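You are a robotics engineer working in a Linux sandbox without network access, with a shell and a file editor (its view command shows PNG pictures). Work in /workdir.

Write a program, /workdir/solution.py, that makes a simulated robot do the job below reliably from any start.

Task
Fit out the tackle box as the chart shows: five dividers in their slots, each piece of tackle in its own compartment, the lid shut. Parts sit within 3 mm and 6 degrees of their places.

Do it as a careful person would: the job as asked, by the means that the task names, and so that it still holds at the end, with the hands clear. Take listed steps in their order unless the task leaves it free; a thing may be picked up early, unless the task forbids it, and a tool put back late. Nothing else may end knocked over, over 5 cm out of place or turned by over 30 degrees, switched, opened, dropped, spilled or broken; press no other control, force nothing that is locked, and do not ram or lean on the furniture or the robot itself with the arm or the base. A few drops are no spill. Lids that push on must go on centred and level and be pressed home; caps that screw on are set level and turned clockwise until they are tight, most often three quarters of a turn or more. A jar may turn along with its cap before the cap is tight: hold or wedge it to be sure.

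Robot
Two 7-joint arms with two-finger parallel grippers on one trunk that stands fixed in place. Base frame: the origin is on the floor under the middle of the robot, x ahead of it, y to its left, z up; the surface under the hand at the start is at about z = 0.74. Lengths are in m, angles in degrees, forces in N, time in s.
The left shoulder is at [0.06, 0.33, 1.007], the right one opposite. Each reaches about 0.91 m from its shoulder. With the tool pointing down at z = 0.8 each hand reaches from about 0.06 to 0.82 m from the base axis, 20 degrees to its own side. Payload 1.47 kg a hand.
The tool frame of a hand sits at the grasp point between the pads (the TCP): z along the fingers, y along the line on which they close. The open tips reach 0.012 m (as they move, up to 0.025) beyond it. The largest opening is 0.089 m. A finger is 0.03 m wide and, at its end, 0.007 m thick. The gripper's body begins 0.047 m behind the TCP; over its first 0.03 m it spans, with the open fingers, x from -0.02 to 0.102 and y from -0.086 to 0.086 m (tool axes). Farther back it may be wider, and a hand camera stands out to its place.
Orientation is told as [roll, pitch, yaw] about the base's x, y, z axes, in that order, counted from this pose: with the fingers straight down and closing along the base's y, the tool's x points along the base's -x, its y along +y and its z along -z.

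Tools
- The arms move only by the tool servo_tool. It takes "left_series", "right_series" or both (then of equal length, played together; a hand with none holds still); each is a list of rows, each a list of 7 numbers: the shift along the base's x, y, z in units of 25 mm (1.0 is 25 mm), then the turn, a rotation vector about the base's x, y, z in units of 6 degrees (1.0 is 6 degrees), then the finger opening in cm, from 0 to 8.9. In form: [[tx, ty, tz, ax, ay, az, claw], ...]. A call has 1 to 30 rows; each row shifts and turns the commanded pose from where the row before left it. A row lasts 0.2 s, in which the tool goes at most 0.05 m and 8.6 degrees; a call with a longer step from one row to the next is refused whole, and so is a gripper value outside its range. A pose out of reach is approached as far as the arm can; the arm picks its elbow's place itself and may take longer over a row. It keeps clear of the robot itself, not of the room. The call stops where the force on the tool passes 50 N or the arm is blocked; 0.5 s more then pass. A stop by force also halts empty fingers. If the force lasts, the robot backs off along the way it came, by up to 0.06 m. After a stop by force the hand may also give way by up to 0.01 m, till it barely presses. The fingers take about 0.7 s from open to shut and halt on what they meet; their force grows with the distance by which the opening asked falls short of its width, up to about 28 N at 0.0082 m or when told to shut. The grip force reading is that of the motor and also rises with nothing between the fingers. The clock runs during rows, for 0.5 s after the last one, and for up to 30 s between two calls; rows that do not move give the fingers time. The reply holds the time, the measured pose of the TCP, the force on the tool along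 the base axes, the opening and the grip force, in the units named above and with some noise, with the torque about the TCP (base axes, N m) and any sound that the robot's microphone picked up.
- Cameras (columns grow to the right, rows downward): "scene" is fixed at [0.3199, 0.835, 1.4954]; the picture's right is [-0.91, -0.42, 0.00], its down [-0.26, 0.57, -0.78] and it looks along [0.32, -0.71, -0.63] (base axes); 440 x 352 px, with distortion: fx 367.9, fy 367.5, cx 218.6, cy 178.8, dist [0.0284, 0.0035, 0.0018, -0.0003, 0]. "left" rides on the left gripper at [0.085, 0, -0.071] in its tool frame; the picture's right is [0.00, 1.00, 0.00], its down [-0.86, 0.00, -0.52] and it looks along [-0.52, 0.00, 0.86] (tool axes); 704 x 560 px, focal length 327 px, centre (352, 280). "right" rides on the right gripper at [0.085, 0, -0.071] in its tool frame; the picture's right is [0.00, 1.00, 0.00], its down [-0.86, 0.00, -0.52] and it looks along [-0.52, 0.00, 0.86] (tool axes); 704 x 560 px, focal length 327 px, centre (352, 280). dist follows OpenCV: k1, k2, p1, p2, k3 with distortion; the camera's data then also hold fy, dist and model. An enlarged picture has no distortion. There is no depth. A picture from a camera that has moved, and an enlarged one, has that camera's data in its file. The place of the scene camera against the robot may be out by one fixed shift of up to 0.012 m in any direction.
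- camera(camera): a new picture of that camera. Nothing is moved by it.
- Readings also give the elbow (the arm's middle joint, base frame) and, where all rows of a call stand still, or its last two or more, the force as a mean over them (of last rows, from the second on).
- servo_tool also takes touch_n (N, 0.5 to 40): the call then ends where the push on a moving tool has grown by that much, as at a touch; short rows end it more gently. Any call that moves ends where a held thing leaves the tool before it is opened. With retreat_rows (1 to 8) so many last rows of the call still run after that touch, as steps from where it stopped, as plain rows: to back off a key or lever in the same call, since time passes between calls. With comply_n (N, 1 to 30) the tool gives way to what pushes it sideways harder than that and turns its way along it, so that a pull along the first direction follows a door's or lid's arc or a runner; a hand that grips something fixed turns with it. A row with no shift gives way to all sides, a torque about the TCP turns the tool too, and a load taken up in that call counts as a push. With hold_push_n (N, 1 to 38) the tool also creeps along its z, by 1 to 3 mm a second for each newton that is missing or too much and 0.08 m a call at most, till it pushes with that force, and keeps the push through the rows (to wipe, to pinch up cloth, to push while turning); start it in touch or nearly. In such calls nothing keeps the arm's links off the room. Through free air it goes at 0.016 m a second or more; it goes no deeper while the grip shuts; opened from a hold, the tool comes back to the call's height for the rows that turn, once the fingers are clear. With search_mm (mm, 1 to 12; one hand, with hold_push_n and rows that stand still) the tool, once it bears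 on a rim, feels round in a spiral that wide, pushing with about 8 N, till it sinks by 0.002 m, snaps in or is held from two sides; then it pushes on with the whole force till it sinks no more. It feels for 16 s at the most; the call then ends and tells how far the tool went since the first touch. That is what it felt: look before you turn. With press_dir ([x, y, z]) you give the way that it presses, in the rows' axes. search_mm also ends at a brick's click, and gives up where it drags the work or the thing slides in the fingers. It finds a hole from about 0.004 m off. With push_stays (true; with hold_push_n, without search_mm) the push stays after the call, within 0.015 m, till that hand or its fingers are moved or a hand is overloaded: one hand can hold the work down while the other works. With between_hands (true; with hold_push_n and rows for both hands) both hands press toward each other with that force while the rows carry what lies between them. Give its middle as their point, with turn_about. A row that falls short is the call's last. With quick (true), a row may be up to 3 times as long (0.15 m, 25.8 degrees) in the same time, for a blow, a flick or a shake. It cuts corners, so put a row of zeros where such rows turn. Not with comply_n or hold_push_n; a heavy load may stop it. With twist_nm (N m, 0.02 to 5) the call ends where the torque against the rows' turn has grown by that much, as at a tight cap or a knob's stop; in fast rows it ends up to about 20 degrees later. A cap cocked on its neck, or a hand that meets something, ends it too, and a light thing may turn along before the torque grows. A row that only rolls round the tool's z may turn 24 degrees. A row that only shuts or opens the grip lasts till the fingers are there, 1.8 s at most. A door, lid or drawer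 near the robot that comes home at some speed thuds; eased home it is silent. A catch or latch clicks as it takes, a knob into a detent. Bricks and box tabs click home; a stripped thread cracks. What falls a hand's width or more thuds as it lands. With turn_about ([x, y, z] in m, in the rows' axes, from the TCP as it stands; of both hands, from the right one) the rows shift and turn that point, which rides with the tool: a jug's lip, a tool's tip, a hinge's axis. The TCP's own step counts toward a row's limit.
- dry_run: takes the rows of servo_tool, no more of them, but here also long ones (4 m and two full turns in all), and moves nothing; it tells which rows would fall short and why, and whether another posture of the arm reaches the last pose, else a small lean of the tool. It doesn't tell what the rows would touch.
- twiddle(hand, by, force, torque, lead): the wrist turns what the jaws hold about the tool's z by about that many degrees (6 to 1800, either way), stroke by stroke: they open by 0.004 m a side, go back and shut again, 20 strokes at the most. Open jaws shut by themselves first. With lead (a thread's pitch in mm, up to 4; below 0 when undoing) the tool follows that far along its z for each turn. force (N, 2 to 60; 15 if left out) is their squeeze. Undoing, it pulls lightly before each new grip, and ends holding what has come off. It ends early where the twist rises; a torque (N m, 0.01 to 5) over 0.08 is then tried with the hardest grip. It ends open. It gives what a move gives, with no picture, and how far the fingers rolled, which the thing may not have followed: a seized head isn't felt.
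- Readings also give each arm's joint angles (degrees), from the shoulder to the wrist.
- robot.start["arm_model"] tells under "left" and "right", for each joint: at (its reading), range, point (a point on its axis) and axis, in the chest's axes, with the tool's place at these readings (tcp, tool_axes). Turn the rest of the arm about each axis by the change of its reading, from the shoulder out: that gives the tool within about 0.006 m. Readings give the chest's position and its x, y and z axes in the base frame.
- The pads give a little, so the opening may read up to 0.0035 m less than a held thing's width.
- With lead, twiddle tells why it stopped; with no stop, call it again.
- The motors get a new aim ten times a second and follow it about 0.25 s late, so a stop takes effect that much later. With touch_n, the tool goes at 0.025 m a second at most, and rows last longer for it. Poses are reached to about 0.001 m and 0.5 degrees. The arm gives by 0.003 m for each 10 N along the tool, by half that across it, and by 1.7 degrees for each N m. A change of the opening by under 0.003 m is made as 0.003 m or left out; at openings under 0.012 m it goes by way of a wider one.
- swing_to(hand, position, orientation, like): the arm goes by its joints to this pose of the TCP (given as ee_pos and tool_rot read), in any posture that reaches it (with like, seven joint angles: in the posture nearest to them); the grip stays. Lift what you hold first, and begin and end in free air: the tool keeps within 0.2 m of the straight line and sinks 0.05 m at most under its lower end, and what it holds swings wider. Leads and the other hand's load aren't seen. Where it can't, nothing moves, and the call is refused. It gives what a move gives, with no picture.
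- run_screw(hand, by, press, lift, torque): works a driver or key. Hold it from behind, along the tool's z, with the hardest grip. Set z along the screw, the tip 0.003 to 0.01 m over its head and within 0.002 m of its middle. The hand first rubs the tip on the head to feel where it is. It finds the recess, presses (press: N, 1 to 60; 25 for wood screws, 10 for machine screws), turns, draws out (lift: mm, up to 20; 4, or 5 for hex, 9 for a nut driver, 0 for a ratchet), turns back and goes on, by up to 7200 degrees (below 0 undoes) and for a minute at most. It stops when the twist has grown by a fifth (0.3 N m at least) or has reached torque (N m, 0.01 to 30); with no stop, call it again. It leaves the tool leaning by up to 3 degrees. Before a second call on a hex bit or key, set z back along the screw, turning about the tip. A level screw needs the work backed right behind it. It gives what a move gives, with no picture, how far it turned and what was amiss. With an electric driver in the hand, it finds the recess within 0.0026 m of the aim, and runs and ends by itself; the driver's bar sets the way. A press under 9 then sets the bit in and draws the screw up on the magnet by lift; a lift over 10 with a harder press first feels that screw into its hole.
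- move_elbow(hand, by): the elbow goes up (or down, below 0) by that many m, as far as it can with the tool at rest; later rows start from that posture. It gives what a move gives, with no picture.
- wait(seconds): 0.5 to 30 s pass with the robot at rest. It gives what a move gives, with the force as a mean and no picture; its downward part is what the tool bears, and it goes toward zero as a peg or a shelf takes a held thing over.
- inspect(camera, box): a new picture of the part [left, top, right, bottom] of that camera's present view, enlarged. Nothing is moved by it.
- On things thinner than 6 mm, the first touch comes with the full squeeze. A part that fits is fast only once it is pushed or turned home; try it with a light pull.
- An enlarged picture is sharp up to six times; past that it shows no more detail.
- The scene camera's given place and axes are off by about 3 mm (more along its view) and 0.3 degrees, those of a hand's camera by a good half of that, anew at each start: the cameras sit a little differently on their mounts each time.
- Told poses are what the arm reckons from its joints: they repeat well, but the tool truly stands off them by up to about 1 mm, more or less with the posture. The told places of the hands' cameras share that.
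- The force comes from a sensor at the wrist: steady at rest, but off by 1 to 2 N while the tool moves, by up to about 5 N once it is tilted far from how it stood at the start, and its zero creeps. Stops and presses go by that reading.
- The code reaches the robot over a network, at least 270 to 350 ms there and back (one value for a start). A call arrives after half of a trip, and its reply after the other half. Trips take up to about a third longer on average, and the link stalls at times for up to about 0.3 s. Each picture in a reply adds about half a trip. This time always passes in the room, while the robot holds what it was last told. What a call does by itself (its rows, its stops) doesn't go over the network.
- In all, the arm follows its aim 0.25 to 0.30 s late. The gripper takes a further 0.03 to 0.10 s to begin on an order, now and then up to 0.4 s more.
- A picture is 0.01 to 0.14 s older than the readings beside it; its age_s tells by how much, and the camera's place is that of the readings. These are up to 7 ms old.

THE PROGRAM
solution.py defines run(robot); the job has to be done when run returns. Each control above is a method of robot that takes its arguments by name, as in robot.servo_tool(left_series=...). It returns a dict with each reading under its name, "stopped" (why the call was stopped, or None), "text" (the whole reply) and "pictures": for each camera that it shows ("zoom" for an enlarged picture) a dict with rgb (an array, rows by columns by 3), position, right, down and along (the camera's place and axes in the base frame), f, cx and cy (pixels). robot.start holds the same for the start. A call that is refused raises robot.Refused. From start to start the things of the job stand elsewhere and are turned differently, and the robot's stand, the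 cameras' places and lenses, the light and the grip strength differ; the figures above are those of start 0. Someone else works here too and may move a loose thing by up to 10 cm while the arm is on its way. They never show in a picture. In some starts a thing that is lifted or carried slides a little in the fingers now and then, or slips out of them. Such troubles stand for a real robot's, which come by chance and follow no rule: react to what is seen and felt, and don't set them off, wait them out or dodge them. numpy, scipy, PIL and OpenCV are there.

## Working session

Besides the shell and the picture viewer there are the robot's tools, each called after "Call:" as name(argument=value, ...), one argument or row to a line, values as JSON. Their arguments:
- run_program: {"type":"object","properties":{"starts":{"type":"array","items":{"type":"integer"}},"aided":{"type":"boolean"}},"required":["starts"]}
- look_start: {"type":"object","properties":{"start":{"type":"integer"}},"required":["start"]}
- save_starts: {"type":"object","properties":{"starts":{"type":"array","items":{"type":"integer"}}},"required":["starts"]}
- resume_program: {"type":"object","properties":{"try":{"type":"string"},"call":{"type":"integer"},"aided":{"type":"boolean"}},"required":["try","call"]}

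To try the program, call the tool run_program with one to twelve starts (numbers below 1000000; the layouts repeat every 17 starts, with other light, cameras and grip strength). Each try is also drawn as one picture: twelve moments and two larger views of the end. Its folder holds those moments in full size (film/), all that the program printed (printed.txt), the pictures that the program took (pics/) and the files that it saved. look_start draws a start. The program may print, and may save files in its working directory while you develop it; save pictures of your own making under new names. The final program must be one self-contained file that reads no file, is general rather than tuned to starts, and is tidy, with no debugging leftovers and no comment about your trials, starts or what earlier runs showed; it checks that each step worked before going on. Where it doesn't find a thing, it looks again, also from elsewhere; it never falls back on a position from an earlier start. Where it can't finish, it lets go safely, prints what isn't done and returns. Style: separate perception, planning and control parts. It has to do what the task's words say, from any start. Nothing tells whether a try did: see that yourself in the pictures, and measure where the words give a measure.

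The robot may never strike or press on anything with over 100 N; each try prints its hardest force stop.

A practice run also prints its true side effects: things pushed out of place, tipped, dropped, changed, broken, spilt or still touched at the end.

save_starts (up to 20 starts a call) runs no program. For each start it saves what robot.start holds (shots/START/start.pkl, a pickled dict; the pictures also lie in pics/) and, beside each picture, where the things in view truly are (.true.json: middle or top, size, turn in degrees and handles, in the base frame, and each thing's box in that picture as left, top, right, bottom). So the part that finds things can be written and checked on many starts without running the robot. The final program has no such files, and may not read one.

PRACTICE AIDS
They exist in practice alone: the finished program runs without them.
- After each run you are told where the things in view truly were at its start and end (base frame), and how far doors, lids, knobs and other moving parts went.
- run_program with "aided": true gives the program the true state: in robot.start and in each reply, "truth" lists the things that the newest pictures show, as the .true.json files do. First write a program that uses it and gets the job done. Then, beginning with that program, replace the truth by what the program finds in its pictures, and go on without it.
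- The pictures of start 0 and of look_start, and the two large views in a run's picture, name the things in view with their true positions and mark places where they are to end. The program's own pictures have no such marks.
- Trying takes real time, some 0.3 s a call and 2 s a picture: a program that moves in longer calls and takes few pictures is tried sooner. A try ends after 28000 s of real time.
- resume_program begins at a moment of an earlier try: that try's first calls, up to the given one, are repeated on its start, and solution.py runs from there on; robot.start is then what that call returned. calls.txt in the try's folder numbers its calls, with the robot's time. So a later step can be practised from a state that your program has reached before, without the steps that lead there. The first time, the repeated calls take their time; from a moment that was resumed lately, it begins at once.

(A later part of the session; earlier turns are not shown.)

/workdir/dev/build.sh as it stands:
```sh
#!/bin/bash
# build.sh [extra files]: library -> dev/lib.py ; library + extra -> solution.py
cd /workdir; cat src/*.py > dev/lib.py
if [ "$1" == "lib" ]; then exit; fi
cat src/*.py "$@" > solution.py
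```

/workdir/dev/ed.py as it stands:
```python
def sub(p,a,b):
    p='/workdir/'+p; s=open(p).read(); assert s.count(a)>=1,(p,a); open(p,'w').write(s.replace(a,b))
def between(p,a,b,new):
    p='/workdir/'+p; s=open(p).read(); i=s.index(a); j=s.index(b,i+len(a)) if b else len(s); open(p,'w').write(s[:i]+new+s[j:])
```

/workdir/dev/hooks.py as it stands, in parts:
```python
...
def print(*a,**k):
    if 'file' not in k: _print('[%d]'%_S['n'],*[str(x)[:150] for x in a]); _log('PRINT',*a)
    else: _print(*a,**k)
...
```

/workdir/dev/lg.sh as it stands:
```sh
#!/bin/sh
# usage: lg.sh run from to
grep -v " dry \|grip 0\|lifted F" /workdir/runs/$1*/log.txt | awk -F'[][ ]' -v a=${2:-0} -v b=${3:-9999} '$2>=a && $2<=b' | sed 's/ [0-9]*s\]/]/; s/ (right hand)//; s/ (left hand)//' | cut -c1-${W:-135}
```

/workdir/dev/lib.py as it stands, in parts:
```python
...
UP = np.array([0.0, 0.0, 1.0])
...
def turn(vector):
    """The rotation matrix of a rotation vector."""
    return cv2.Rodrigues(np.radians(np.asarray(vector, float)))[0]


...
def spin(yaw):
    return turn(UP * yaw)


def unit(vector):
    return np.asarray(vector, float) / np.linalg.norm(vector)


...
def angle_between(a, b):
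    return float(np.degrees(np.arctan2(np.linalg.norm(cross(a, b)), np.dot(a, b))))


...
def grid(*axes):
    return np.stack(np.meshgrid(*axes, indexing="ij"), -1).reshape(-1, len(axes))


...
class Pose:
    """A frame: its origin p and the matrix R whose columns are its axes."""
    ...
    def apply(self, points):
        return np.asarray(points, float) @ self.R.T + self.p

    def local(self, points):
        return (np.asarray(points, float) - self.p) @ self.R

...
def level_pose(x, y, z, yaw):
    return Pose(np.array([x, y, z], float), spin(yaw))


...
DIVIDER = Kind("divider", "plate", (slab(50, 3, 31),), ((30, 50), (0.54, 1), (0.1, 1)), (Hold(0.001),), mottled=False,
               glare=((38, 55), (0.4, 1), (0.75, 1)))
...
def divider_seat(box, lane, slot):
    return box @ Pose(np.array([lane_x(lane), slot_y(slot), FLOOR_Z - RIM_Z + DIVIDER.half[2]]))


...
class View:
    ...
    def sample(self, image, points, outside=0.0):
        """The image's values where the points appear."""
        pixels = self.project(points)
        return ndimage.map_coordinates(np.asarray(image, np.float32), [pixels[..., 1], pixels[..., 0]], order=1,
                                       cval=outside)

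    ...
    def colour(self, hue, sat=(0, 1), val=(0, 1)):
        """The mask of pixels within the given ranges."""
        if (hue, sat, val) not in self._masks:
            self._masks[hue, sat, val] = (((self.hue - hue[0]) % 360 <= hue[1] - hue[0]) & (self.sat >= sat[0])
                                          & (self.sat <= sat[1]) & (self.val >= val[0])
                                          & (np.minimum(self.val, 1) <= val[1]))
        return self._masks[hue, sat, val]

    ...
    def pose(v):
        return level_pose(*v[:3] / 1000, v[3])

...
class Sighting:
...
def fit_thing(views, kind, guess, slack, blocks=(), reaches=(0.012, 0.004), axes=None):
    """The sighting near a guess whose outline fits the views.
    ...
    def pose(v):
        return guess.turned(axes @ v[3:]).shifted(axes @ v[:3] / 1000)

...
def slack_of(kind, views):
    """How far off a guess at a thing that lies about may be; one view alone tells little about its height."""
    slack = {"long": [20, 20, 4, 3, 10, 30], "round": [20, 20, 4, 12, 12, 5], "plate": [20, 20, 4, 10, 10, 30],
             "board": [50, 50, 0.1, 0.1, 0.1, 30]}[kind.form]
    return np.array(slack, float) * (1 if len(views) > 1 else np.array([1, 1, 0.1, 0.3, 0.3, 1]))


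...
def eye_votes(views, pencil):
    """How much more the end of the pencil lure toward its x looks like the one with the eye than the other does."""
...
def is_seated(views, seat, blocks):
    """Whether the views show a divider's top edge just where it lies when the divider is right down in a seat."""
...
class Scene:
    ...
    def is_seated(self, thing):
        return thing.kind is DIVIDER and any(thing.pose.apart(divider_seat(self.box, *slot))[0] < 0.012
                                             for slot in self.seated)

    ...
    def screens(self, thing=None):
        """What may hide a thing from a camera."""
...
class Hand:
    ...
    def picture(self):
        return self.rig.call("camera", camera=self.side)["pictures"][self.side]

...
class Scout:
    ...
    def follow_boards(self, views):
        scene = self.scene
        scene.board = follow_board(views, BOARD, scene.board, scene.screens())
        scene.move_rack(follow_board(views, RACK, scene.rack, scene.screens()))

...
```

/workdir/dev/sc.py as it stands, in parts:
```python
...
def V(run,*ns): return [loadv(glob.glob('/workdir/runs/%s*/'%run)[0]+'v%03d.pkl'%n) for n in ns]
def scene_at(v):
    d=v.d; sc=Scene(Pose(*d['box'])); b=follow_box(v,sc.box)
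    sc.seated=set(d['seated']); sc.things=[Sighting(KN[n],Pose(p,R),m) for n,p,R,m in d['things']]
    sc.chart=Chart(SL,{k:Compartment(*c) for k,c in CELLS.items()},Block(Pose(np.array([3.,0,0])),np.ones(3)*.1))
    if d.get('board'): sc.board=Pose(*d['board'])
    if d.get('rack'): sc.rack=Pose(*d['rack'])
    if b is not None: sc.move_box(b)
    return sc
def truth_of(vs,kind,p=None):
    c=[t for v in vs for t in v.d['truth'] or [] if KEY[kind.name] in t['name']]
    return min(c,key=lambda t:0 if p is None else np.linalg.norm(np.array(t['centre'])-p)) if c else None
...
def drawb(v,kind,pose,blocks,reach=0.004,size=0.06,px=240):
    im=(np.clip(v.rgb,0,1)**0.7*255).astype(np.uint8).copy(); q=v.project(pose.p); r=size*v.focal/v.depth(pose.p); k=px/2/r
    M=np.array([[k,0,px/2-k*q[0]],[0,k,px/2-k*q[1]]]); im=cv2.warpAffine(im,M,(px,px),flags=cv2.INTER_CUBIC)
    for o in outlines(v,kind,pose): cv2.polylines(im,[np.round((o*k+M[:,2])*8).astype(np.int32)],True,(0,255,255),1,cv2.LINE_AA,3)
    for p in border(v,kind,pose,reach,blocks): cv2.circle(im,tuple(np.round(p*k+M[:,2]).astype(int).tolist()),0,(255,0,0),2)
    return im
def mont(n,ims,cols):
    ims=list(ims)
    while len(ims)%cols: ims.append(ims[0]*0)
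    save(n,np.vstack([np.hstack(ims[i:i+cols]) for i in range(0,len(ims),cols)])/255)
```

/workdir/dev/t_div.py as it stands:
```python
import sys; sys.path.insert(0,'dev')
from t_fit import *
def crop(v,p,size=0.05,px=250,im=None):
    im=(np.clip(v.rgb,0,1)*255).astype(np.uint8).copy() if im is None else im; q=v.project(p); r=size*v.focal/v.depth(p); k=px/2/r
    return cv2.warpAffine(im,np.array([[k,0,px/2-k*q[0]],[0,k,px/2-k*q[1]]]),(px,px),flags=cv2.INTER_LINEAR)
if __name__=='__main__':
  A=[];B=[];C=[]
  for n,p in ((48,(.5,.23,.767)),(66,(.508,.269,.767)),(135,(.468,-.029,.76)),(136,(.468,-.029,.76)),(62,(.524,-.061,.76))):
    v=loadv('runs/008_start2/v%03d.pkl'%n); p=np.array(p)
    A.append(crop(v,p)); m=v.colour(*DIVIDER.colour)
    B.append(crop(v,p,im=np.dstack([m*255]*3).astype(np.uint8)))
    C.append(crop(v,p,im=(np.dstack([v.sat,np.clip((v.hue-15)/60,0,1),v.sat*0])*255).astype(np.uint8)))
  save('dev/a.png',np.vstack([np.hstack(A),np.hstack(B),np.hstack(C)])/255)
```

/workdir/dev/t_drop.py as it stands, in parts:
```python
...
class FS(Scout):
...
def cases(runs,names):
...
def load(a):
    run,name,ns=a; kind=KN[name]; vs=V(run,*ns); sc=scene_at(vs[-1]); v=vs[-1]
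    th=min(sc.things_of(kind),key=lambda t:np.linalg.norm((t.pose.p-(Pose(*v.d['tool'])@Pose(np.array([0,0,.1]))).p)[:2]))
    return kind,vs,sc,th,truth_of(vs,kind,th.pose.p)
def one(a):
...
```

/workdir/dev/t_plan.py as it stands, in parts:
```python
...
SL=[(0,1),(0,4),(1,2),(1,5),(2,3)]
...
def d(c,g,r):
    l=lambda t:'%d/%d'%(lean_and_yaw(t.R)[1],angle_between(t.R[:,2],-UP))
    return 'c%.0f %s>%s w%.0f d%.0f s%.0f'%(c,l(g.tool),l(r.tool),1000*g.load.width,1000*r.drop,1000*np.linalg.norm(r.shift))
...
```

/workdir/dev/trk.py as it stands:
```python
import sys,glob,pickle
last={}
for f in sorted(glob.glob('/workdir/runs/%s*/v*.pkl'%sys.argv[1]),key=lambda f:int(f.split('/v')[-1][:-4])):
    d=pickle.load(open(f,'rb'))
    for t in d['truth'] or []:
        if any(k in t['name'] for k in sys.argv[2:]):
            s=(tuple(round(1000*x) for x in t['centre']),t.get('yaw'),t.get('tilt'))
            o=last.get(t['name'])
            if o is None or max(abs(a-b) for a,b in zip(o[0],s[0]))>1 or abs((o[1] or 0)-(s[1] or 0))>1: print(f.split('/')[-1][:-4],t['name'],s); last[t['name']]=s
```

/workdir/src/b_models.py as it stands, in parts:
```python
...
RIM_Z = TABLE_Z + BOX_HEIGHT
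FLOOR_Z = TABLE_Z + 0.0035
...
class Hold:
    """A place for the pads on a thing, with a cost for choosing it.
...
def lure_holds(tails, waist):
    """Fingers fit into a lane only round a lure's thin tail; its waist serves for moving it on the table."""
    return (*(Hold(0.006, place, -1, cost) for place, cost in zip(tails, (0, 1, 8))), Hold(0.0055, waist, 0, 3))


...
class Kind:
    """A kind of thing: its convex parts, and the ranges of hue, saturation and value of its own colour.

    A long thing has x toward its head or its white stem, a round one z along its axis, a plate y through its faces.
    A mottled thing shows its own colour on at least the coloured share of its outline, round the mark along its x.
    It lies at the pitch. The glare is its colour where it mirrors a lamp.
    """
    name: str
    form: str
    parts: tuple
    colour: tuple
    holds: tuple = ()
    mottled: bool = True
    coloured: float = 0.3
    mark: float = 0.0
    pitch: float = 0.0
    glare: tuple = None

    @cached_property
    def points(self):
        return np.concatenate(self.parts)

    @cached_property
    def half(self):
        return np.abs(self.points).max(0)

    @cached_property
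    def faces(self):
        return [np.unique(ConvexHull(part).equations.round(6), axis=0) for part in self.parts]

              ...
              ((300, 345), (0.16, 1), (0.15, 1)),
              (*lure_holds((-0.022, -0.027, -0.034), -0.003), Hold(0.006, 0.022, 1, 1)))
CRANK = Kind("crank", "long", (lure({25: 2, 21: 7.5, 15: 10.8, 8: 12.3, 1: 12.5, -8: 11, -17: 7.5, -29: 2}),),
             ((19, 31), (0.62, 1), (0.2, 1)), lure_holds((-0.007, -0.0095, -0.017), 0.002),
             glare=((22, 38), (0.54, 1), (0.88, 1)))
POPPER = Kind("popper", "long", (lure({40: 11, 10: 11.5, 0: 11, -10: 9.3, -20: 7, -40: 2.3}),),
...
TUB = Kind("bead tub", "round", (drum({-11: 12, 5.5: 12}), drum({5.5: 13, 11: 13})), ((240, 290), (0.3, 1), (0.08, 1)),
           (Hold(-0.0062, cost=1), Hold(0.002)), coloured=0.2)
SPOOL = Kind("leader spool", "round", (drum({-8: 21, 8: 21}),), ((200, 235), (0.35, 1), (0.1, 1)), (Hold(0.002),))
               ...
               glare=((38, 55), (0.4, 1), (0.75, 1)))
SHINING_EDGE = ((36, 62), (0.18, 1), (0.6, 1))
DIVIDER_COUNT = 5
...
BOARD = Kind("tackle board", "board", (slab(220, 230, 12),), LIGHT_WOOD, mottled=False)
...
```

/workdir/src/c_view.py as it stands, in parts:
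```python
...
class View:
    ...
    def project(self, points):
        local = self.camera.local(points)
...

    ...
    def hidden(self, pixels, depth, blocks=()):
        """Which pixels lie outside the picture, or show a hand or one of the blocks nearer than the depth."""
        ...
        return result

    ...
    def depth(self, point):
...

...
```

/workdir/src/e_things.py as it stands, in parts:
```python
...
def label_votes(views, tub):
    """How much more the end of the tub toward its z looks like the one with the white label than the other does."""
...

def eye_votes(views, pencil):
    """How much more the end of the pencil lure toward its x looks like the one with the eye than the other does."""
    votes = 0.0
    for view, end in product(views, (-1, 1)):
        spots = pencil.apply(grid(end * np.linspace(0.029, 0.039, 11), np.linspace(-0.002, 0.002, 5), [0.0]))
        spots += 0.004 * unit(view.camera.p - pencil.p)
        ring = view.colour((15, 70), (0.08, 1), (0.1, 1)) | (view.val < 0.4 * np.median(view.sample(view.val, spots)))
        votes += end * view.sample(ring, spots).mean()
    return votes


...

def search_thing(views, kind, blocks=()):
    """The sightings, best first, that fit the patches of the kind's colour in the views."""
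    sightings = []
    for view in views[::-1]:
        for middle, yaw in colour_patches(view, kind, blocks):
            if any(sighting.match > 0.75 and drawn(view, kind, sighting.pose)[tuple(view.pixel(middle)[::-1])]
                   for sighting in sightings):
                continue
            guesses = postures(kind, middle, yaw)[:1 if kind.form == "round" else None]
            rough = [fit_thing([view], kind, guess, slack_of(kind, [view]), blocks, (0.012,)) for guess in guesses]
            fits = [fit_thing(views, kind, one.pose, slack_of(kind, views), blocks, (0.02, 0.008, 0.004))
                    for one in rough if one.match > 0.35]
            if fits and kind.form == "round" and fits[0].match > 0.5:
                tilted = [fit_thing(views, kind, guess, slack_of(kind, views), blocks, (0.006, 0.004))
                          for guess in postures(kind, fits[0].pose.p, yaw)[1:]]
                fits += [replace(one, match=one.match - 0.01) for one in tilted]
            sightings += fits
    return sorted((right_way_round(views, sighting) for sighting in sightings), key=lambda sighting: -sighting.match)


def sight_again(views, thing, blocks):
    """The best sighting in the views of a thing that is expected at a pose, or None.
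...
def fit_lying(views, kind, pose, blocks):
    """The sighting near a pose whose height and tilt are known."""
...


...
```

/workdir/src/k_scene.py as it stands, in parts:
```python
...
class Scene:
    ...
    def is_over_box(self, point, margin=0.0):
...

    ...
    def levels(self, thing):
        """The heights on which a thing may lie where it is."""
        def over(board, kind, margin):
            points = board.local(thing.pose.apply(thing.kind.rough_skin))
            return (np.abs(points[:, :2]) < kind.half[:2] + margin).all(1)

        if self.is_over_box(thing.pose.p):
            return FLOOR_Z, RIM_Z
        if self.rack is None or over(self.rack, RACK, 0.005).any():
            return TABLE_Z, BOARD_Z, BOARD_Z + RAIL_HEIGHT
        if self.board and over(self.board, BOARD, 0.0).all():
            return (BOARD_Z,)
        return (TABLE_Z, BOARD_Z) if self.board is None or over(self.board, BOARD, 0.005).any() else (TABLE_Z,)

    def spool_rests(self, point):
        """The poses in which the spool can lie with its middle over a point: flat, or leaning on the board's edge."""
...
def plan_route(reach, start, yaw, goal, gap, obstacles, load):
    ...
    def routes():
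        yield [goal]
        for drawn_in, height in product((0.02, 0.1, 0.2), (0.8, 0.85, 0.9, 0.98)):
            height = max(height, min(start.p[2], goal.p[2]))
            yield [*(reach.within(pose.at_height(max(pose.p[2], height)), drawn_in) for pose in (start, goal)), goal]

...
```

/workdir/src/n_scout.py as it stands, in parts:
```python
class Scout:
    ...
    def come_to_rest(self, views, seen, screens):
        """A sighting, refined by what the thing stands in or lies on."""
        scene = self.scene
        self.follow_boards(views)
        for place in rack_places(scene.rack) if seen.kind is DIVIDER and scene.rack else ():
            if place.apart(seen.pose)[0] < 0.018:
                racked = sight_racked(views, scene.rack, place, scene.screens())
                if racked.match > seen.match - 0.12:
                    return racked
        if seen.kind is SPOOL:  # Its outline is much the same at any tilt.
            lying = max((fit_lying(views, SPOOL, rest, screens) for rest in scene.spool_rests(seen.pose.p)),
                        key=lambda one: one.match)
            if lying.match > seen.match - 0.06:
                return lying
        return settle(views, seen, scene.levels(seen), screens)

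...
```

View /workdir/dev/a.png

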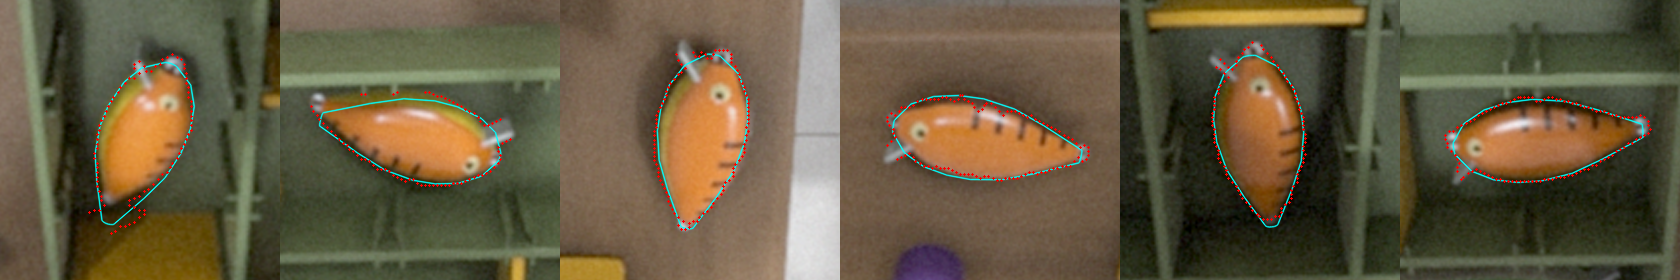

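```bash
cd /workdir && cat > dev/t_a.py <<'E'
from t_drop import *
import pickle
def votes(views,pose,xs,ys,up,col):
    out=0
    for view,end in product(views,(-1,1)):
        spots=pose.apply(grid(end*np.linspace(*xs,13),np.linspace(-ys,ys,11),[0.0]))+up*unit(view.camera.p-pose.p)
        ring=view.colour(*col)&(view.val>0.85*np.median(view.sample(view.val,spots)))
        out+=end*view.sample(ring,spots).mean()
    return out
def f(a):
    kind,vs,sc,th,t=load(a); r=[]
    tp=level_pose(*t['centre'],t['yaw']+180)
    for flip in (0,180):
        s=fit_thing(vs,kind,tp@Pose(R=spin(flip)),slack_of(kind,vs),sc.screens(th))
        r.append((s.match,[votes(vs,s.pose,*P) for P in PS]))
    return a,r
name=sys.argv[1]
PS={'crank':[((.009,.021),.005,.006,((38,75),(.1,.6),(.1,1))),((.009,.021),.005,.006,((42,75),(.15,.6),(.1,1))),((.009,.021),.006,.006,((35,75),(.15,.55),(.1,1)))],
 'minnow':[((.028,.040),.004,.004,((30,75),(.1,.7),(.1,1))),((.028,.040),.003,.004,((20,70),(.08,1),(.1,1)))]}[name]
runs=[r for r in sorted(os.listdir('runs')) if r>'025' and os.path.exists('runs/%s/log.txt'%r) and not r.startswith(('026','027','028','030'))]
jobs=list(cases(runs,[name]))
with mp.Pool(2) as p: R=p.map(f,jobs)
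print('dm',' '.join('%.0f'%(100*(r[0][0]-r[1][0])) for a,r in R))
for i in range(len(PS)):
    print('right',' '.join('%.0f'%(100*r[0][1][i]) for a,r in R)); print('wrong',' '.join('%.0f'%(100*r[1][1][i]) for a,r in R))
E
python3 dev/t_a.py crank; python3 dev/t_a.py minnow
```

```text
dm 4 3 8 4 0 4 8 7 -2 5 6 5 6 4 1 1 8 5 6 0 7 3 7 4 1 6 8 5 2 6 3 6 7 7 -5 6 9 5 7 -1 7 2 1 5 3 2 7 6 1 6 1 7 5 7 4 6 1 4 2 3 3 3
right 7 6 2 2 22 25 3 2 4 6 4 8 8 8 5 1 1 6 4 6 1 4 4 9 0 8 7 4 5 4 6 1 6 2 7 3 7 4 1 6 5 7 5 1 5 4 5 4 9 2 6 5 5 2 6 4 5 0 6 7 2 6
wrong -8 -7 -2 -2 -33 -29 7 -2 -6 -6 -6 -8 -7 -7 -9 -4 -2 -9 -4 -9 -3 -7 -5 -9 -4 -9 -9 -3 -8 -5 -9 -4 -7 -2 -11 -3 -2 -5 -1 -8 -5 -9 -9 -2 -4 -4 -10 -5 -11 -3 -8 -5 -8 -3 -4 -3 -7 -1 -8 -8 -3 -7
right 3 3 2 1 21 25 1 1 3 3 3 4 5 4 4 1 0 3 4 4 0 3 2 5 0 4 4 1 3 2 4 1 3 1 3 2 4 2 0 3 2 6 4 0 3 2 3 2 7 0 4 2 3 0 3 1 2 0 4 4 1 3
wrong -3 -4 -1 -1 -26 -27 1 -1 -3 -3 -3 -4 -5 -4 -7 -2 0 -5 -3 -6 0 -4 -2 -5 -2 -5 -6 -2 -5 -2 -5 -3 -4 -1 -6 -2 -1 -3 0 -4 -3 -6 -7 0 -3 -2 -6 -2 -7 -1 -6 -1 -5 -0 -2 -1 -2 -0 -5 -5 -1 -3
right 8 7 5 3 17 16 1 6 6 7 6 7 7 7 6 2 2 6 5 8 1 7 5 9 1 8 8 4 6 6 7 3 7 4 7 4 7 4 2 8 6 9 8 1 6 5 7 4 12 4 7 5 6 2 8 4 6 1 7 8 5 8
wrong -7 -9 -6 -4 -22 -19 2 -5 -8 -7 -6 -7 -8 -10 -10 -5 -3 -10 -7 -10 -2 -8 -5 -10 -2 -9 -11 -4 -10 -6 -9 -7 -7 -3 -10 -6 -4 -7 -3 -10 -6 -11 -12 -2 -5 -6 -11 -5 -14 -5 -10 -5 -8 -4 -6 -5 -9 -2 -10 -9 -5 -9
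dm 10 3 9 9 12 3 8 10 8 7 3 10 7 2 -5 10 10 11 6 9 3 9 5 9 6 11 9 1 9 0 2 2 10 6 12 -4 9 0 2 -1 12 6 11 2 9 3 7 7 8 10 3 12 4 11 14 0
right -1 13 19 -6 7 61 19 17 12 20 5 17 8 3 -20 14 10 3 17 1 5 15 11 -9 4 3 6 10 5 7 -4 1 5 13 2 13 13 27 -1 5 1 10 14 7 -3 18 -9 -3 -11 12 11 9 12 20 28 17
wrong -11 -5 -11 -37 84 48 78 -7 -9 -8 -0 -11 -9 70 -1 -14 -23 -5 -2 -15 0 -6 0 -95 0 -10 -42 -19 -13 -0 67 -9 -21 0 -17 -12 -23 -5 69 33 2 -2 -14 -3 -15 -9 -47 -72 -83 -6 0 -2 -19 -19 -4 -2
right -1 10 19 -2 2 62 17 21 9 18 11 18 6 -11 -5 13 10 10 14 7 5 18 9 10 2 15 13 7 3 5 -22 6 11 10 13 22 18 26 -18 2 2 9 15 8 -5 14 6 7 7 24 13 16 7 23 31 17
wrong -129 -1 -100 -123 91 47 74 -121 -4 -100 0 -96 -5 63 4 -118 -112 -127 0 -126 0 -130 0 -93 0 -46 -105 -13 -97 0 65 -6 -133 0 -153 -19 -111 -4 66 32 -108 -2 -113 -1 -117 -8 -48 -66 -78 -105 0 -124 -14 -108 -160 -3
```

```bash
cd /workdir && python3 - <<'E'
import sys; sys.path.insert(0,'/workdir/dev')
from ed import *
sub('dev/t_a.py',"PS={","PS={'pencil':[((.028,.040),.003,.004,((15,75),(.08,.6),(.1,1))),((.028,.040),.003,.004,((25,75),(.12,.6),(.1,1))),((.028,.040),.003,.004,((35,75),(.15,.55),(.1,1)))],")
sub('dev/t_a.py',"for P in PS]))","for P in PS]+[eye_votes(vs,s.pose)]))")
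sub('dev/t_a.py',"range(len(PS))","range(len(PS)+1)")
E
python3 dev/t_a.py pencil
```

```text
dm 1 -0 1 1 1 1 0 -0 1 0 1 0 1 0 0 -1 1 -0 0 2 1 1 1 0 1 0 1 1 0 0 -0 0 -0 0 0 1 1 -0 -1 1 1 1 1 1 0 1 1 1 1 -1 0 -1
right 9 11 8 18 9 11 15 5 10 15 15 11 13 21 19 15 18 9 18 13 15 17 12 12 10 13 10 9 17 25 26 22 16 7 22 24 21 4 1 13 16 8 20 18 14 8 14 10 8 16 20 17
wrong -9 -11 -8 -19 -10 -11 -14 -5 -10 -15 -16 -13 -14 -22 -20 -15 -19 -7 -19 -15 -15 -19 -12 -11 -10 -14 -10 -10 -18 -23 -26 -22 -17 -8 -22 -23 -21 -4 -1 -12 -15 -9 -20 -17 -13 -8 -16 -11 -9 -18 -23 -17
right 5 6 6 12 6 4 11 4 6 8 6 5 7 13 12 4 11 4 10 7 8 11 7 6 6 8 4 4 10 15 16 13 8 5 16 17 13 3 0 7 11 6 16 8 9 4 7 6 5 12 13 11
wrong -5 -6 -6 -14 -6 -4 -10 -4 -6 -8 -6 -5 -8 -13 -12 -5 -12 -3 -10 -8 -8 -12 -7 -6 -6 -8 -6 -4 -11 -16 -15 -13 -10 -5 -17 -16 -13 -3 -0 -7 -12 -6 -17 -9 -8 -4 -6 -6 -5 -13 -14 -11
right 1 2 4 7 3 3 7 2 3 4 3 3 5 7 8 1 7 1 5 4 4 5 4 3 3 7 3 2 3 9 6 7 3 1 12 7 4 1 0 2 8 2 9 3 5 2 1 2 2 8 6 5
wrong -1 -2 -4 -6 -3 -3 -7 -2 -3 -4 -3 -3 -4 -7 -8 -1 -6 -1 -4 -3 -4 -6 -4 -4 -3 -6 -3 -2 -3 -9 -5 -6 -3 -1 -10 -6 -4 -2 -0 -2 -8 -2 -10 -4 -4 -2 -2 -2 -3 -8 -6 -5
right 29 33 16 38 17 26 27 6 18 40 36 30 34 55 46 21 32 12 35 25 32 37 33 23 16 33 34 20 30 50 53 48 41 27 43 52 48 0 0 34 32 18 46 27 31 17 18 31 16 39 44 27
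wrong -29 -33 -17 -38 -18 -28 -25 -6 -19 -42 -36 -31 -34 -55 -46 -21 -33 -10 -36 -26 -30 -36 -33 -22 -16 -34 -34 -18 -31 -47 -49 -47 -40 -28 -44 -52 -48 -0 0 -32 -30 -18 -44 -24 -30 -18 -20 -31 -18 -37 -46 -27
```

```bash
cd /workdir && python3 - <<'E'
import sys; sys.path.insert(0,'/workdir/dev')
from ed import *
between('src/e_things.py','def eye_votes(views','def search_thing(','''def eye_votes(views, kind, pose):
    """How much more the end of a lure toward its x looks like the one with the eye than the other does."""
    votes, (place, colour) = 0.0, kind.eye
    for view, end in product(views, (-1, 1)):
        spots = grid(end * place + np.linspace(-0.006, 0.006, 13), np.linspace(-1, 1, 11) * kind.half[1] ** 2 * 33, [0])
        spots = pose.apply(spots) + 0.005 * unit(view.camera.p - pose.p)
        ring = view.colour(*colour) & (view.val > 0.85 * np.median(view.sample(view.val, spots)))
        votes += end * view.sample(ring, spots).mean()
    return votes


def right_way_round(views, thing):
    """The sighting, turned end for end if its marks call for that where its outline doesn't tell."""
    if thing.kind is TUB and label_votes(views, thing.pose) < 0:
        return replace(thing, pose=thing.pose @ Pose(R=turn([180, 0, 0])))
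    if thing.kind.eye and eye_votes(views, thing.kind, thing.pose) < -0.02:
        return replace(thing, pose=thing.pose @ Pose(R=spin(180)))
    return thing


''')
sub('src/e_things.py','''    votes, (place, colour) = 0.0, kind.eye
    for view, end in product(views, (-1, 1)):
        spots = grid(end * place + np.linspace(-0.006, 0.006, 13), np.linspace(-1, 1, 11) * kind.half[1] ** 2 * 33, [0])
''','''    votes, (place, across, colour) = 0.0, kind.eye
    for view, end in product(views, (-1, 1)):
        spots = grid(end * place + np.linspace(-0.006, 0.006, 13), np.linspace(-across, across, 11), [0.0])
''')
sub('src/b_models.py','''    It lies at the pitch. The glare is its colour where it mirrors a lamp.
''','''    It lies at the pitch. The glare is its colour where it mirrors a lamp. An eye is given by its place along x, how far
    to either side it may show, and the colour of its ring.
''')
sub('src/b_models.py','''    glare: tuple = None
''','''    glare: tuple = None
    eye: tuple = None
''')
sub('src/b_models.py','''              (*lure_holds((-0.022, -0.027, -0.034), -0.003), Hold(0.006, 0.022, 1, 1)))''','''              (*lure_holds((-0.022, -0.027, -0.034), -0.003), Hold(0.006, 0.022, 1, 1)),
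              eye=(0.034, 0.003, ((15, 75), (0.08, 0.6), (0.1, 1))))''')
sub('src/b_models.py','''             glare=((22, 38), (0.54, 1), (0.88, 1)))''','''             glare=((22, 38), (0.54, 1), (0.88, 1)), eye=(0.015, 0.006, ((35, 75), (0.15, 0.55), (0.1, 1))))''')
sub('src/k_scene.py','''for drawn_in, height in product((0.02, 0.1, 0.2), (0.8, 0.85, 0.9, 0.98)):''','''for height, drawn_in in product((0.8, 0.85, 0.9, 0.98), (0.02, 0.1, 0.2)):''')
sub('src/k_scene.py','''            return FLOOR_Z, RIM_Z
''','''            return (FLOOR_Z,) if thing.pose.p[2] < RIM_Z - 0.008 else (FLOOR_Z, RIM_Z)
''')
E
dev/build.sh lib; cat > dev/t_a.py <<'E'
from t_drop import *
def f(a):
    kind,vs,sc,th,t=load(a)
    s=sight_again(vs,th,sc.screens(th))
    if s is None or sc.is_over_box(s.pose.p) or not sc.board: return None
    def gap(p):
        l=sc.board.local(p)*[1,1,0]; return 1000*np.linalg.norm(l-np.clip(l,-BOARD.half,BOARD.half))
    if not 0<gap(s.pose.p)<35: return None
    FS(sc).follow_boards(vs)
    o=[fit_lying(vs,SPOOL,r,sc.screens(th)) for r in sc.spool_rests(s.pose.p)]
    return a,'gap %.1f true %.1f tilt %s free %.2f t%.0f z%.0f'%(gap(s.pose.p),gap(np.array(t['centre'])),t['tilt'],s.match,angle_between(s.pose.R[:,2],UP),1000*s.pose.p[2]),['%.2f t%.0f g%.1f'%(x.match,angle_between(x.pose.R[:,2],UP),gap(x.pose.p)) for x in o]
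runs=[r for r in sorted(os.listdir('runs')) if r>'025' and os.path.exists('runs/%s/log.txt'%r) and not r.startswith(('028','030'))]
jobs=list(cases(runs,['leader spool']))
with mp.Pool(2) as p:
    for r in p.map(f,jobs):
        if r: print(*r)
E
python3 dev/t_a.py
```

```text
('025_start12', 'leader spool', [474, 477]) gap 25.0 true 26.5 tilt 0 free 0.89 t2 z751 ['0.86 t17 g24.5', '0.87 t0 g26.0']
('025_start13', 'leader spool', [554, 557]) gap 5.7 true 5.8 tilt 33 free 0.92 t27 z759 ['0.90 t32 g5.7']
('029_start13', 'leader spool', [449, 453]) gap 6.3 true 6.1 tilt 33 free 0.91 t29 z760 ['0.90 t32 g6.5']
('029_start18', 'leader spool', [372, 375]) gap 19.7 true 19.1 tilt 19 free 0.92 t11 z755 ['0.91 t18 g19.6', '0.85 t0 g17.6']
('031_start23', 'leader spool', [286, 290]) gap 33.8 true 34.5 tilt 0 free 0.91 t1 z752 ['0.87 t0 g34.0']
('031_start24', 'leader spool', [380, 384]) gap 17.9 true 18.2 tilt 18 free 0.92 t13 z757 ['0.89 t19 g18.4']
('032_start20', 'leader spool', [408, 412]) gap 6.8 true 7.3 tilt 28 free 0.92 t21 z758 ['0.87 t31 g6.7']
('033_start27', 'leader spool', [504, 508]) gap 23.3 true 21.7 tilt 0 free 0.92 t3 z752 ['0.90 t17 g23.5', '0.88 t0 g23.9']
('033_start27', 'leader spool', [520, 524]) gap 20.3 true 19.1 tilt 0 free 0.91 t3 z752 ['0.88 t18 g20.6', '0.87 t0 g20.5']
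('033_start28', 'leader spool', [638, 642]) gap 6.4 true 6.5 tilt 31 free 0.92 t26 z758 ['0.90 t32 g6.6']
('033_start29', 'leader spool', [501, 505]) gap 25.8 true 26.1 tilt 0 free 0.92 t1 z750 ['0.90 t0 g26.0']
```

```bash
cd /workdir && python3 - <<'E'
import sys; sys.path.insert(0,'/workdir/dev')
from ed import *
sub('src/n_scout.py','''                        key=lambda one: one.match)
            if lying.match''','''                        key=lambda one: one.match - np.arccos(min(abs(one.pose.R[:, 2] @ seen.pose.R[:, 2]), 1)) / 5)
            if lying.match''')
E
dev/build.sh lib; python3 dev/t_drop.py "minnow,pencil,crank,popper,bead tub,leader spool" 033_start27 033_start28 033_start29 033_start31 033_start32 033_start33 029_start18 031_start24 032_start20 | grep "BAD\|NONE" | cut -c1-130; W=150 dev/lg.sh 033_start28 640 740;  W=150 dev/lg.sh 033_start27 105 200
```

```text
BAD 033_27 pencil [245, 248] m0.87 d 2,1,-1 z 4,-6 yaw 0 tilt 0/43 at [0.425, -0.176, 0.761] ft [0.748, 0.774] 0.4s
BAD 033_27 pencil [268, 271] m0.78 d -1,2,-1 z 5,-8 yaw -1 tilt 0/43 at [0.532, -0.066, 0.753] ft [0.739, 0.768] 0.5s
BAD 033_28 leader spool [638, 642] m0.90 d 0,-0,-0 z 4,-4 yaw 0 tilt 32/31 at [0.736, -0.415, 0.758] ft [0.736, 0.78] 0.7s
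BAD 033_28 popper [734, 737] m0.92 d -1,-4,-0 z -0,-0 yaw 0 tilt 0/0 at [0.63, -0.022, 0.752] ft [0.744, 0.76] 0.5s
BAD 033_29 bead tub [546, 550] m0.88 d -0,-1,-0 z 6,-5 yaw 0 tilt 90/86 at [0.422, 0.011, 0.753] ft [0.734, 0.771] 0.7s
BAD 033_29 bead tub [593, 596] m0.85 d -1,-0,2 z -0,5 yaw 0 tilt 16/0 at [0.516, 0.112, 0.755] ft [0.744, 0.766] 0.9s
BAD 033_32 bead tub [731, 734] m0.88 d -2,0,2 z -0,5 yaw 0 tilt 14/0 at [0.611, 0.069, 0.755] ft [0.744, 0.766] 0.7s
BAD 033_32 popper [802, 805] m0.42 d -17,-26,-26 z -1,-45 yaw -78 tilt 19/90 at [0.619, -0.102, 0.784] ft [0.744, 0.824] 0.6s
BAD 033_32 popper [814, 817] m0.64 d -10,19,-19 z 12,-45 yaw 156 tilt 10/90 at [0.619, -0.102, 0.784] ft [0.744, 0.824] 0.6s
BAD 033_33 crank [490, 494] m0.78 d 1,4,-0 z -0,-0 yaw -177 tilt 0/0 at [0.542, -0.006, 0.752] ft [0.744, 0.76] 0.4s
BAD 032_20 minnow [178, 182] m0.86 d -0,-4,-0 z -0,-0 yaw 1 tilt 0/0 at [0.576, 0.116, 0.752] ft [0.744, 0.76] 0.4s
[642] inspect True leader spool m0.90 err 0,-0,-0 yaw 0 tilt 32/31  [638, 642]
[643] choose leader spool 1s right 736,-416,779 y161 l3 open 60/42.0 -> 565,-81,776 y178 l24 drop 2 shift 0
[645] confirm True m0.91 err 0,0,-0 yaw 0 tilt 32/31
[650] picked gap 0.0416
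[654] in_hand True err 0,0,1 yaw 0 tilt 7/6 moved 0.0mm 0.0deg gap 0.0416
[655] let go 566,-81,775 y178 l25 drop 1 F [-1.0, 0.1, 0.2]
[663] inspect True leader spool m0.85 err -1,0,-0 yaw 0 tilt 0/0 OFF -0,1 y-88 [660, 663]
[663] choose popper 0s None
[663] choose popper 1s None
[663] choose popper 1s None
[663] choose popper 1s None
[671]   reply ["stopped in row 8: the force on the tool changed by as much as was asked; the commanded pose now lies on the row's l
[673] PRINT drag popper True 3 790,-285,833 y84 l15 6s
[679] inspect True popper m0.92 err -0,0,0 yaw 0 tilt 0/0  [676, 679]
[679] choose popper 0s None
[679] choose popper 0s None
[679] choose popper 0s None
[679] choose popper 1s None
[685]   reply ["stopped in row 8: the force on the tool changed by as much as was asked; the commanded pose now lies on the row's l
[687] PRINT drag popper True 3 788,-282,828 y-94 l15 5s
[693] inspect True popper m0.92 err -1,-0,-0 yaw 0 tilt 0/0  [690, 693]
[693] choose popper 0s None
[693] choose popper 1s None
[693] choose popper 1s None
[693] choose popper 0s None
[704]   reply ["stopped in row 8: the force on the tool changed by as much as was asked; the commanded pose now lies on the row's l
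[706] PRINT drag popper True 3 787,-284,836 y-139 l15 7s
[712] inspect True popper m0.92 err -0,-0,0 yaw -1 tilt 0/0  [709, 712]
[714] unwound right -22,-29,-2,139,-1,70,-163
[715] choose popper 3s right 778,-341,768 y-95 l10 open 15/10.3 -> 628,-64,772 y-92 l3 drop 0 shift 4
[717] confirm True m0.93 err 0,-0,0 yaw -0 tilt 0/0
[722] picked gap 0.0108
[728] in_hand True err 0,0,-0 yaw -0 tilt 7/7 moved 0.0mm 0.0deg gap 0.0108
[729] let go 629,-65,773 y-92 l3 drop 0 F [-1.7, 1.4, 1.5]
[737] inspect True popper m0.92 err -1,-4,-0 yaw 0 tilt 0/0 OFF -1,-0 y3 [734, 737]
[108] slot (2, 3) True err -1,-0,-0 yaw 0 tilt 0/0
[109] choose divider 0s left 464,304,791 y174 l0 open 21/3.0 -> 481,30,783 y177 l0 drop 0 shift 0
[111] confirm True m0.85 err 1,0,1 yaw -0 tilt 0/0
[116]   reply ['stopped in row 5: the held thing left the tool; the commanded pose is now the measured one']
[116] PRINT Setback: the divider slipped out.
[122] inspect True divider m0.88 err -0,-0,1 yaw -0 tilt 0/0  [119, 122]
[123] choose divider 0s left 463,305,791 y174 l0 open 21/3.0 -> 481,30,783 y177 l0 drop 0 shift 0
[125] confirm True m0.88 err -0,-0,1 yaw -0 tilt 0/0
[130] picked gap 0.0029
[136] in_hand True err -1,-0,-1 yaw -1 tilt 0/0 moved 1.2mm 1.5deg gap 0.0029
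[137] let go 481,31,784 y179 l0 drop 0 F [-0.1, -0.3, 0.0]
[149] slot (1, 2) True err -0,-1,-0 yaw -1 tilt 0/0
[150] choose divider 0s left 468,344,791 y174 l0 open 21/3.0 -> 428,69,783 y178 l0 drop 0 shift 0
[152] confirm True m0.82 err 1,0,1 yaw -0 tilt 0/0
[157] picked gap 0.0029
[161] in_hand True err -1,-0,-1 yaw -1 tilt 1/0 moved 2.3mm 1.4deg gap 0.0029
[162] let go 429,69,784 y179 l1 drop -0 F [0.1, 1.1, 0.3]
[174] slot (0, 1) False err 1,-1,-0 yaw -1 tilt 0/0
[180] inspect True divider m0.55 err -1,0,0 yaw 0 tilt 0/0  [177, 180]
[186] slot (0, 1) False err 1,-1,-0 yaw -1 tilt 0/0
[187] choose divider 0s left 426,70,783 y-1 l0 open 21/3.0 -> 428,68,783 y178 l0 drop 0 shift 0
[189] confirm False m0.55 err -1,1,0 yaw 0 tilt 0/0
[189] PRINT Setback: the divider has moved.
[195] inspect True divider m0.83 err -2,0,0 yaw -1 tilt 0/0  [192, 195]
[195] slot (0, 1) True err 0,-1,-0 yaw -1 tilt 0/0
```

```bash
cd /workdir && python3 dev/trk.py 033_start28 popper; grep -n "^\[16[3-9]\|^\[17[0-4]" runs/033_start27/log.txt | cut -c1-100; ls runs/033_start27/v1[678]*; cat > dev/t_a.py <<'E'
from t_drop import *
ims=[]
for n in (167,168,169,171,174,183,186):
    try: v=V('033_start27',n)[0]
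    except Exception: continue
    sc=scene_at(v); seat=divider_seat(sc.box,0,1); print(n,v.side,is_seated([v],seat,sc.screens()))
    ims.append(drawb(v,DIVIDER,seat,sc.screens(),px=260,size=.045))
mont('dev/a.png',ims,7)
E
python3 dev/t_a.py
```

```text
v006 red popper lure ((763, -297, 748), -96.0, 0)
v676 red popper lure ((761, -298, 748), -94.0, 0)
v709 red popper lure ((785, -299, 748), -94.0, 0)
v724 red popper lure ((577, -21, 808), -92.0, 7)
v726 red popper lure ((628, -22, 799), -92.0, 7)
v734 red popper lure ((630, -22, 752), -90.0, 0)
49:[163 320s]    grip 0.0029 ask 0.0109 -> 0.0107
50:[164 322s]    lifted F [-0.1, 0.6, 0.0]
51:[174 333s] slot (0, 1) False err 1,-1,-0 yaw -1 tilt 0/0
runs/033_start27/v160.pkl
runs/033_start27/v161.pkl
runs/033_start27/v166.pkl
runs/033_start27/v167.pkl
runs/033_start27/v168.pkl
runs/033_start27/v171.pkl
runs/033_start27/v174.pkl
runs/033_start27/v177.pkl
runs/033_start27/v180.pkl
runs/033_start27/v183.pkl
runs/033_start27/v186.pkl
runs/033_start27/v189.pkl
167 left False
168 right True
171 left False
174 left True
183 left False
186 left True
```

View /workdir/dev/a.png

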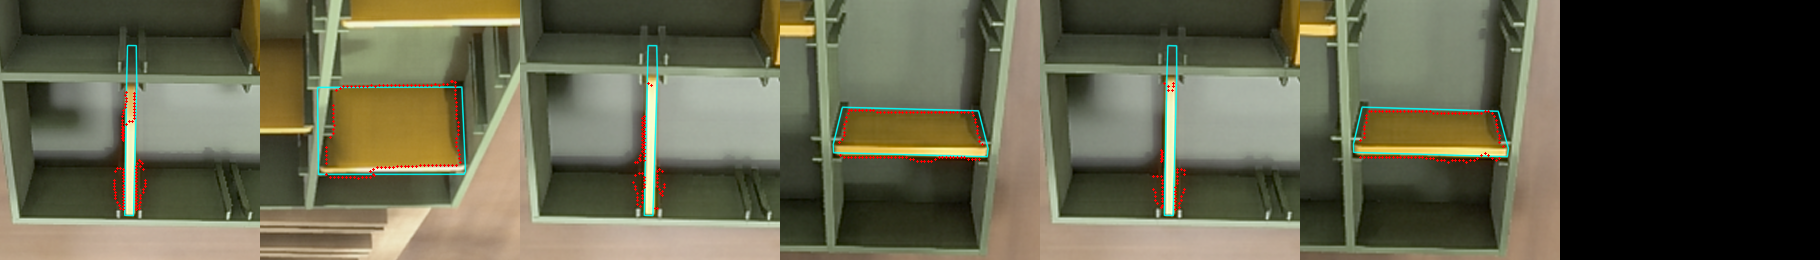

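```bash
cd /workdir && cat src/c_view.py | sed -n 1,86p; cat > dev/t_a.py <<'E'
from t_drop import *
for n in (167,171):
    v=V('033_start27',n)[0]
    sc=scene_at(v); seat=divider_seat(sc.box,0,1); e=seat.apply(grid(np.linspace(-0.018, 0.018, 9), [0.0], [DIVIDER.half[2]]))
    print(v.sample(v.hue,e).round(),v.sample(v.sat,e).round(2),v.sample(v.val,e).round(2),v.d['white'])
E
python3 dev/t_a.py
```

```text
# ======================================================================================================================
# Perception
# ======================================================================================================================

TINTS = 80


def white_point(picture):
    """A camera's colour cast, from the grey floor in the upper part of one of its pictures."""
    rgb = np.asarray(picture["rgb"], np.float32) / 255
    rgb = cv2.GaussianBlur(rgb[:len(rgb) // 2], (0, 0), 1.5).reshape(-1, 3)
    high, low = rgb.max(1), rgb.min(1)
    pale = rgb[(high > 0.25) & (high < 0.95) & (low > 0.74 * high)]
    white = np.median(pale, 0) if len(pale) > 500 else np.ones(3, np.float32)
    return white / white.mean()


class View:
    """A hand camera's picture with the camera's pose, corrected for its colour cast and the error of its mount."""

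    def __init__(self, picture, side, mount_error, white, hands):
        axes = np.column_stack([picture["right"], picture["down"], picture["along"]])
        self.told = Pose(np.array(picture["position"], float), Rotation.from_matrix(axes).as_matrix())
        self.camera = self.told @ mount_error
        self.focal = float(picture["f"])
        self.centre = np.array([picture["cx"], picture["cy"]], float) - 0.5
        self.rgb = np.asarray(picture["rgb"], np.float32) / 255 / white
        self.hue, self.sat, self.val = cv2.split(cv2.cvtColor(cv2.GaussianBlur(self.rgb, (0, 0), 0.8),
                                                              cv2.COLOR_RGB2HSV))
        self.side, self.hands, self._masks = side, list(hands), {}

    @cached_property
    def tint(self):
        """Each pixel's colour, apart from its brightness, as two indices below TINTS."""
        level = np.log(cv2.GaussianBlur(self.rgb, (0, 0), 0.8) + 0.04)
        return np.clip((level[..., [0, 2]] - level[..., [1]]) / 0.03 + TINTS / 2, 0, TINTS - 1).astype(np.uint8)

    def project(self, points):
        local = self.camera.local(points)
        return local[..., :2] / np.maximum(local[..., 2:], 1e-3) * self.focal + self.centre

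    def rays(self, pixels):
        flat = (np.asarray(pixels, float) - self.centre) / self.focal
        return np.concatenate([flat, np.ones_like(flat[..., :1])], -1) @ self.camera.R.T

    def on_level(self, pixels, z):
        rays = self.rays(pixels)
        return self.camera.p + rays * (z - self.camera.p[2]) / np.minimum(rays[..., 2:], -1e-3)

    def sample(self, image, points, outside=0.0):
        """The image's values where the points appear."""
        pixels = self.project(points)
        return ndimage.map_coordinates(np.asarray(image, np.float32), [pixels[..., 1], pixels[..., 0]], order=1,
                                       cval=outside)

    def hidden(self, pixels, depth, blocks=()):
        """Which pixels lie outside the picture, or show a hand or one of the blocks nearer than the depth."""
        rays, size = self.rays(pixels), np.array(self.val.shape[::-1])
        result = ((pixels < 2) | (pixels > size - 3)).any(-1)
        for block in [*self.hands, *blocks]:
            result |= block.grown(0.0015).entry(self.camera.p, rays) < depth
        return result

    def pixel(self, point):
        return np.clip(np.round(self.project(point)), 0, np.array(self.val.shape[::-1]) - 1).astype(int)

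    def faces(self, point, radius):
        """Whether a ball round the point comes into the picture."""
        depth = self.depth(point)
        return depth > 0.04 and np.linalg.norm(self.project(point) - self.pixel(point)) < radius * self.focal / depth

    def depth(self, point):
        return self.camera.local(point)[..., 2]

    def colour(self, hue, sat=(0, 1), val=(0, 1)):
        """The mask of pixels within the given ranges."""
        if (hue, sat, val) not in self._masks:
            self._masks[hue, sat, val] = (((self.hue - hue[0]) % 360 <= hue[1] - hue[0]) & (self.sat >= sat[0])
                                          & (self.sat <= sat[1]) & (self.val >= val[0])
                                          & (np.minimum(self.val, 1) <= val[1]))
        return self._masks[hue, sat, val]

    def own_colour(self, kind):
        return self.colour(*kind.colour) | self.colour(*kind.glare) if kind.glare else self.colour(*kind.colour)

[63. 64. 64. 64. 66. 67. 63. 45. 40.] [0.3  0.3  0.29 0.29 0.28 0.27 0.3  0.51 0.67] [0.94 0.94 0.94 0.94 0.94 0.95 0.93 0.91 0.85] [1.0584472 0.9933319 0.9482209]
[67. 66. 67. 67. 68. 70. 72. 72. 69.] [0.34 0.33 0.31 0.29 0.28 0.27 0.25 0.26 0.29] [0.98 0.97 0.97 0.97 0.97 0.98 0.99 0.99 0.99] [1.0584472 0.9933319 0.9482209]
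```

```bash
cd /workdir && python3 - <<'E'
import sys; sys.path.insert(0,'/workdir/dev')
from ed import *
sub('src/b_models.py','SHINING_EDGE = ((36, 62), (0.18, 1), (0.6, 1))','SHINING_EDGE = ((36, 66), (0.12, 1), (0.6, 1))')
sub('src/c_view.py','''        self.rgb = np.asarray(picture["rgb"], np.float32) / 255 / white
''','''        self.rgb = np.minimum(np.asarray(picture["rgb"], np.float32) / 255 / white, 1 / white.max())
''')
E
dev/build.sh lib; cat > dev/t_seat.py <<'E'
from t_drop import *
# is_seated per single view, against the truth, over all views of some runs
def f(a):
    run,n=a; v=V(run,n)[0]
    if not v.d['truth'] or not v.d['box']: return []
    sc=scene_at(v); b=[t for t in v.d['truth'] if t['name']=='tackle box']; out=[]
    if not b or np.linalg.norm(np.array(b[0]['centre'][:2])-sc.box.p[:2])>.004 or v.d['load']: return []
    lid=[t.get('now') for t in v.d['truth'] if 'lid' in t['name']]
    if lid and lid[0]<110: return []
    for sl in SL:
        seat=divider_seat(sc.box,*sl)
        if not v.faces(seat.p,0.) or v.depth(seat.p)>.25: continue
        t=truth_of([v],DIVIDER,seat.p); there=bool(t and np.linalg.norm(np.array(t['centre'])-seat.p)<.004)
        sc2=scene_at(v) ; sc2.seated.discard(sl)
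        edge=seat.apply(grid(np.linspace(-0.018, 0.018, 9), [0.0], [DIVIDER.half[2]]))
        if (~v.hidden(v.project(edge),v.depth(edge)-.004,sc2.screens())).sum()>4: out.append((run,n,sl,there or sl in sc.seated,is_seated([v],seat,sc2.screens())))
    return out
jobs=[(r,int(os.path.basename(x)[1:-4])) for r in sys.argv[1:] for x in sorted(glob.glob('runs/%s/v???.pkl'%r))[10:110:2]]
with mp.Pool(2) as p: R=sum(p.map(f,jobs),[])
from collections import Counter
print(Counter(r[3:] for r in R)); print([(r[0][-2:],r[1],r[2],r[3]) for r in R if r[3]!=r[4]][:40])
E
python3 dev/t_seat.py 033_start27 033_start29 033_start31 032_start20 032_start25 032_start26 031_start21 031_start22 031_start23 031_start24; for f in runs/03*/v0[45]0.pkl; do python3 -c "
import pickle,sys;print(pickle.load(open('$f','rb'))['white'].round(2),end=' ')"; done
```

```text
Counter()
[]
[1.06 1.03 0.91] [1.02 1.01 0.97] [1.04 1.02 0.95] [1.06 0.99 0.95] [1.06 0.99 0.95] [1.1  1.   0.91] 
```

```bash
cd /workdir && python3 - <<'E'
import sys; sys.path.insert(0,'/workdir/dev')
from sc import *
v=V('033_start27',171)[0]; print(v.d['truth'][:3], v.d['load'], v.d['box'][0],SL)
E
grep -n "def loadv" -A8 dev/t_div.py
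```

```text
[{'name': 'tackle box', 'centre': [0.48, -0.008, 0.758], 'size': [0.232, 0.165, 0.036], 'yaw': -91.0, 'tilt': 0, 'foot_top_z': [0.74, 0.776]}, {'name': 'yellow divider', 'centre': [0.427, 0.069, 0.759], 'size': [0.003, 0.05, 0.031], 'yaw': -91.0, 'tilt': 0, 'foot_top_z': [0.744, 0.775]}, {'name': 'yellow divider', 'centre': [0.481, 0.03, 0.759], 'size': [0.003, 0.05, 0.031], 'yaw': -91.0, 'tilt': 0, 'foot_top_z': [0.744, 0.775]}] None [ 0.47953685 -0.00897898  0.776     ] [(0, 1), (0, 4), (1, 2), (1, 5), (2, 3)]
```

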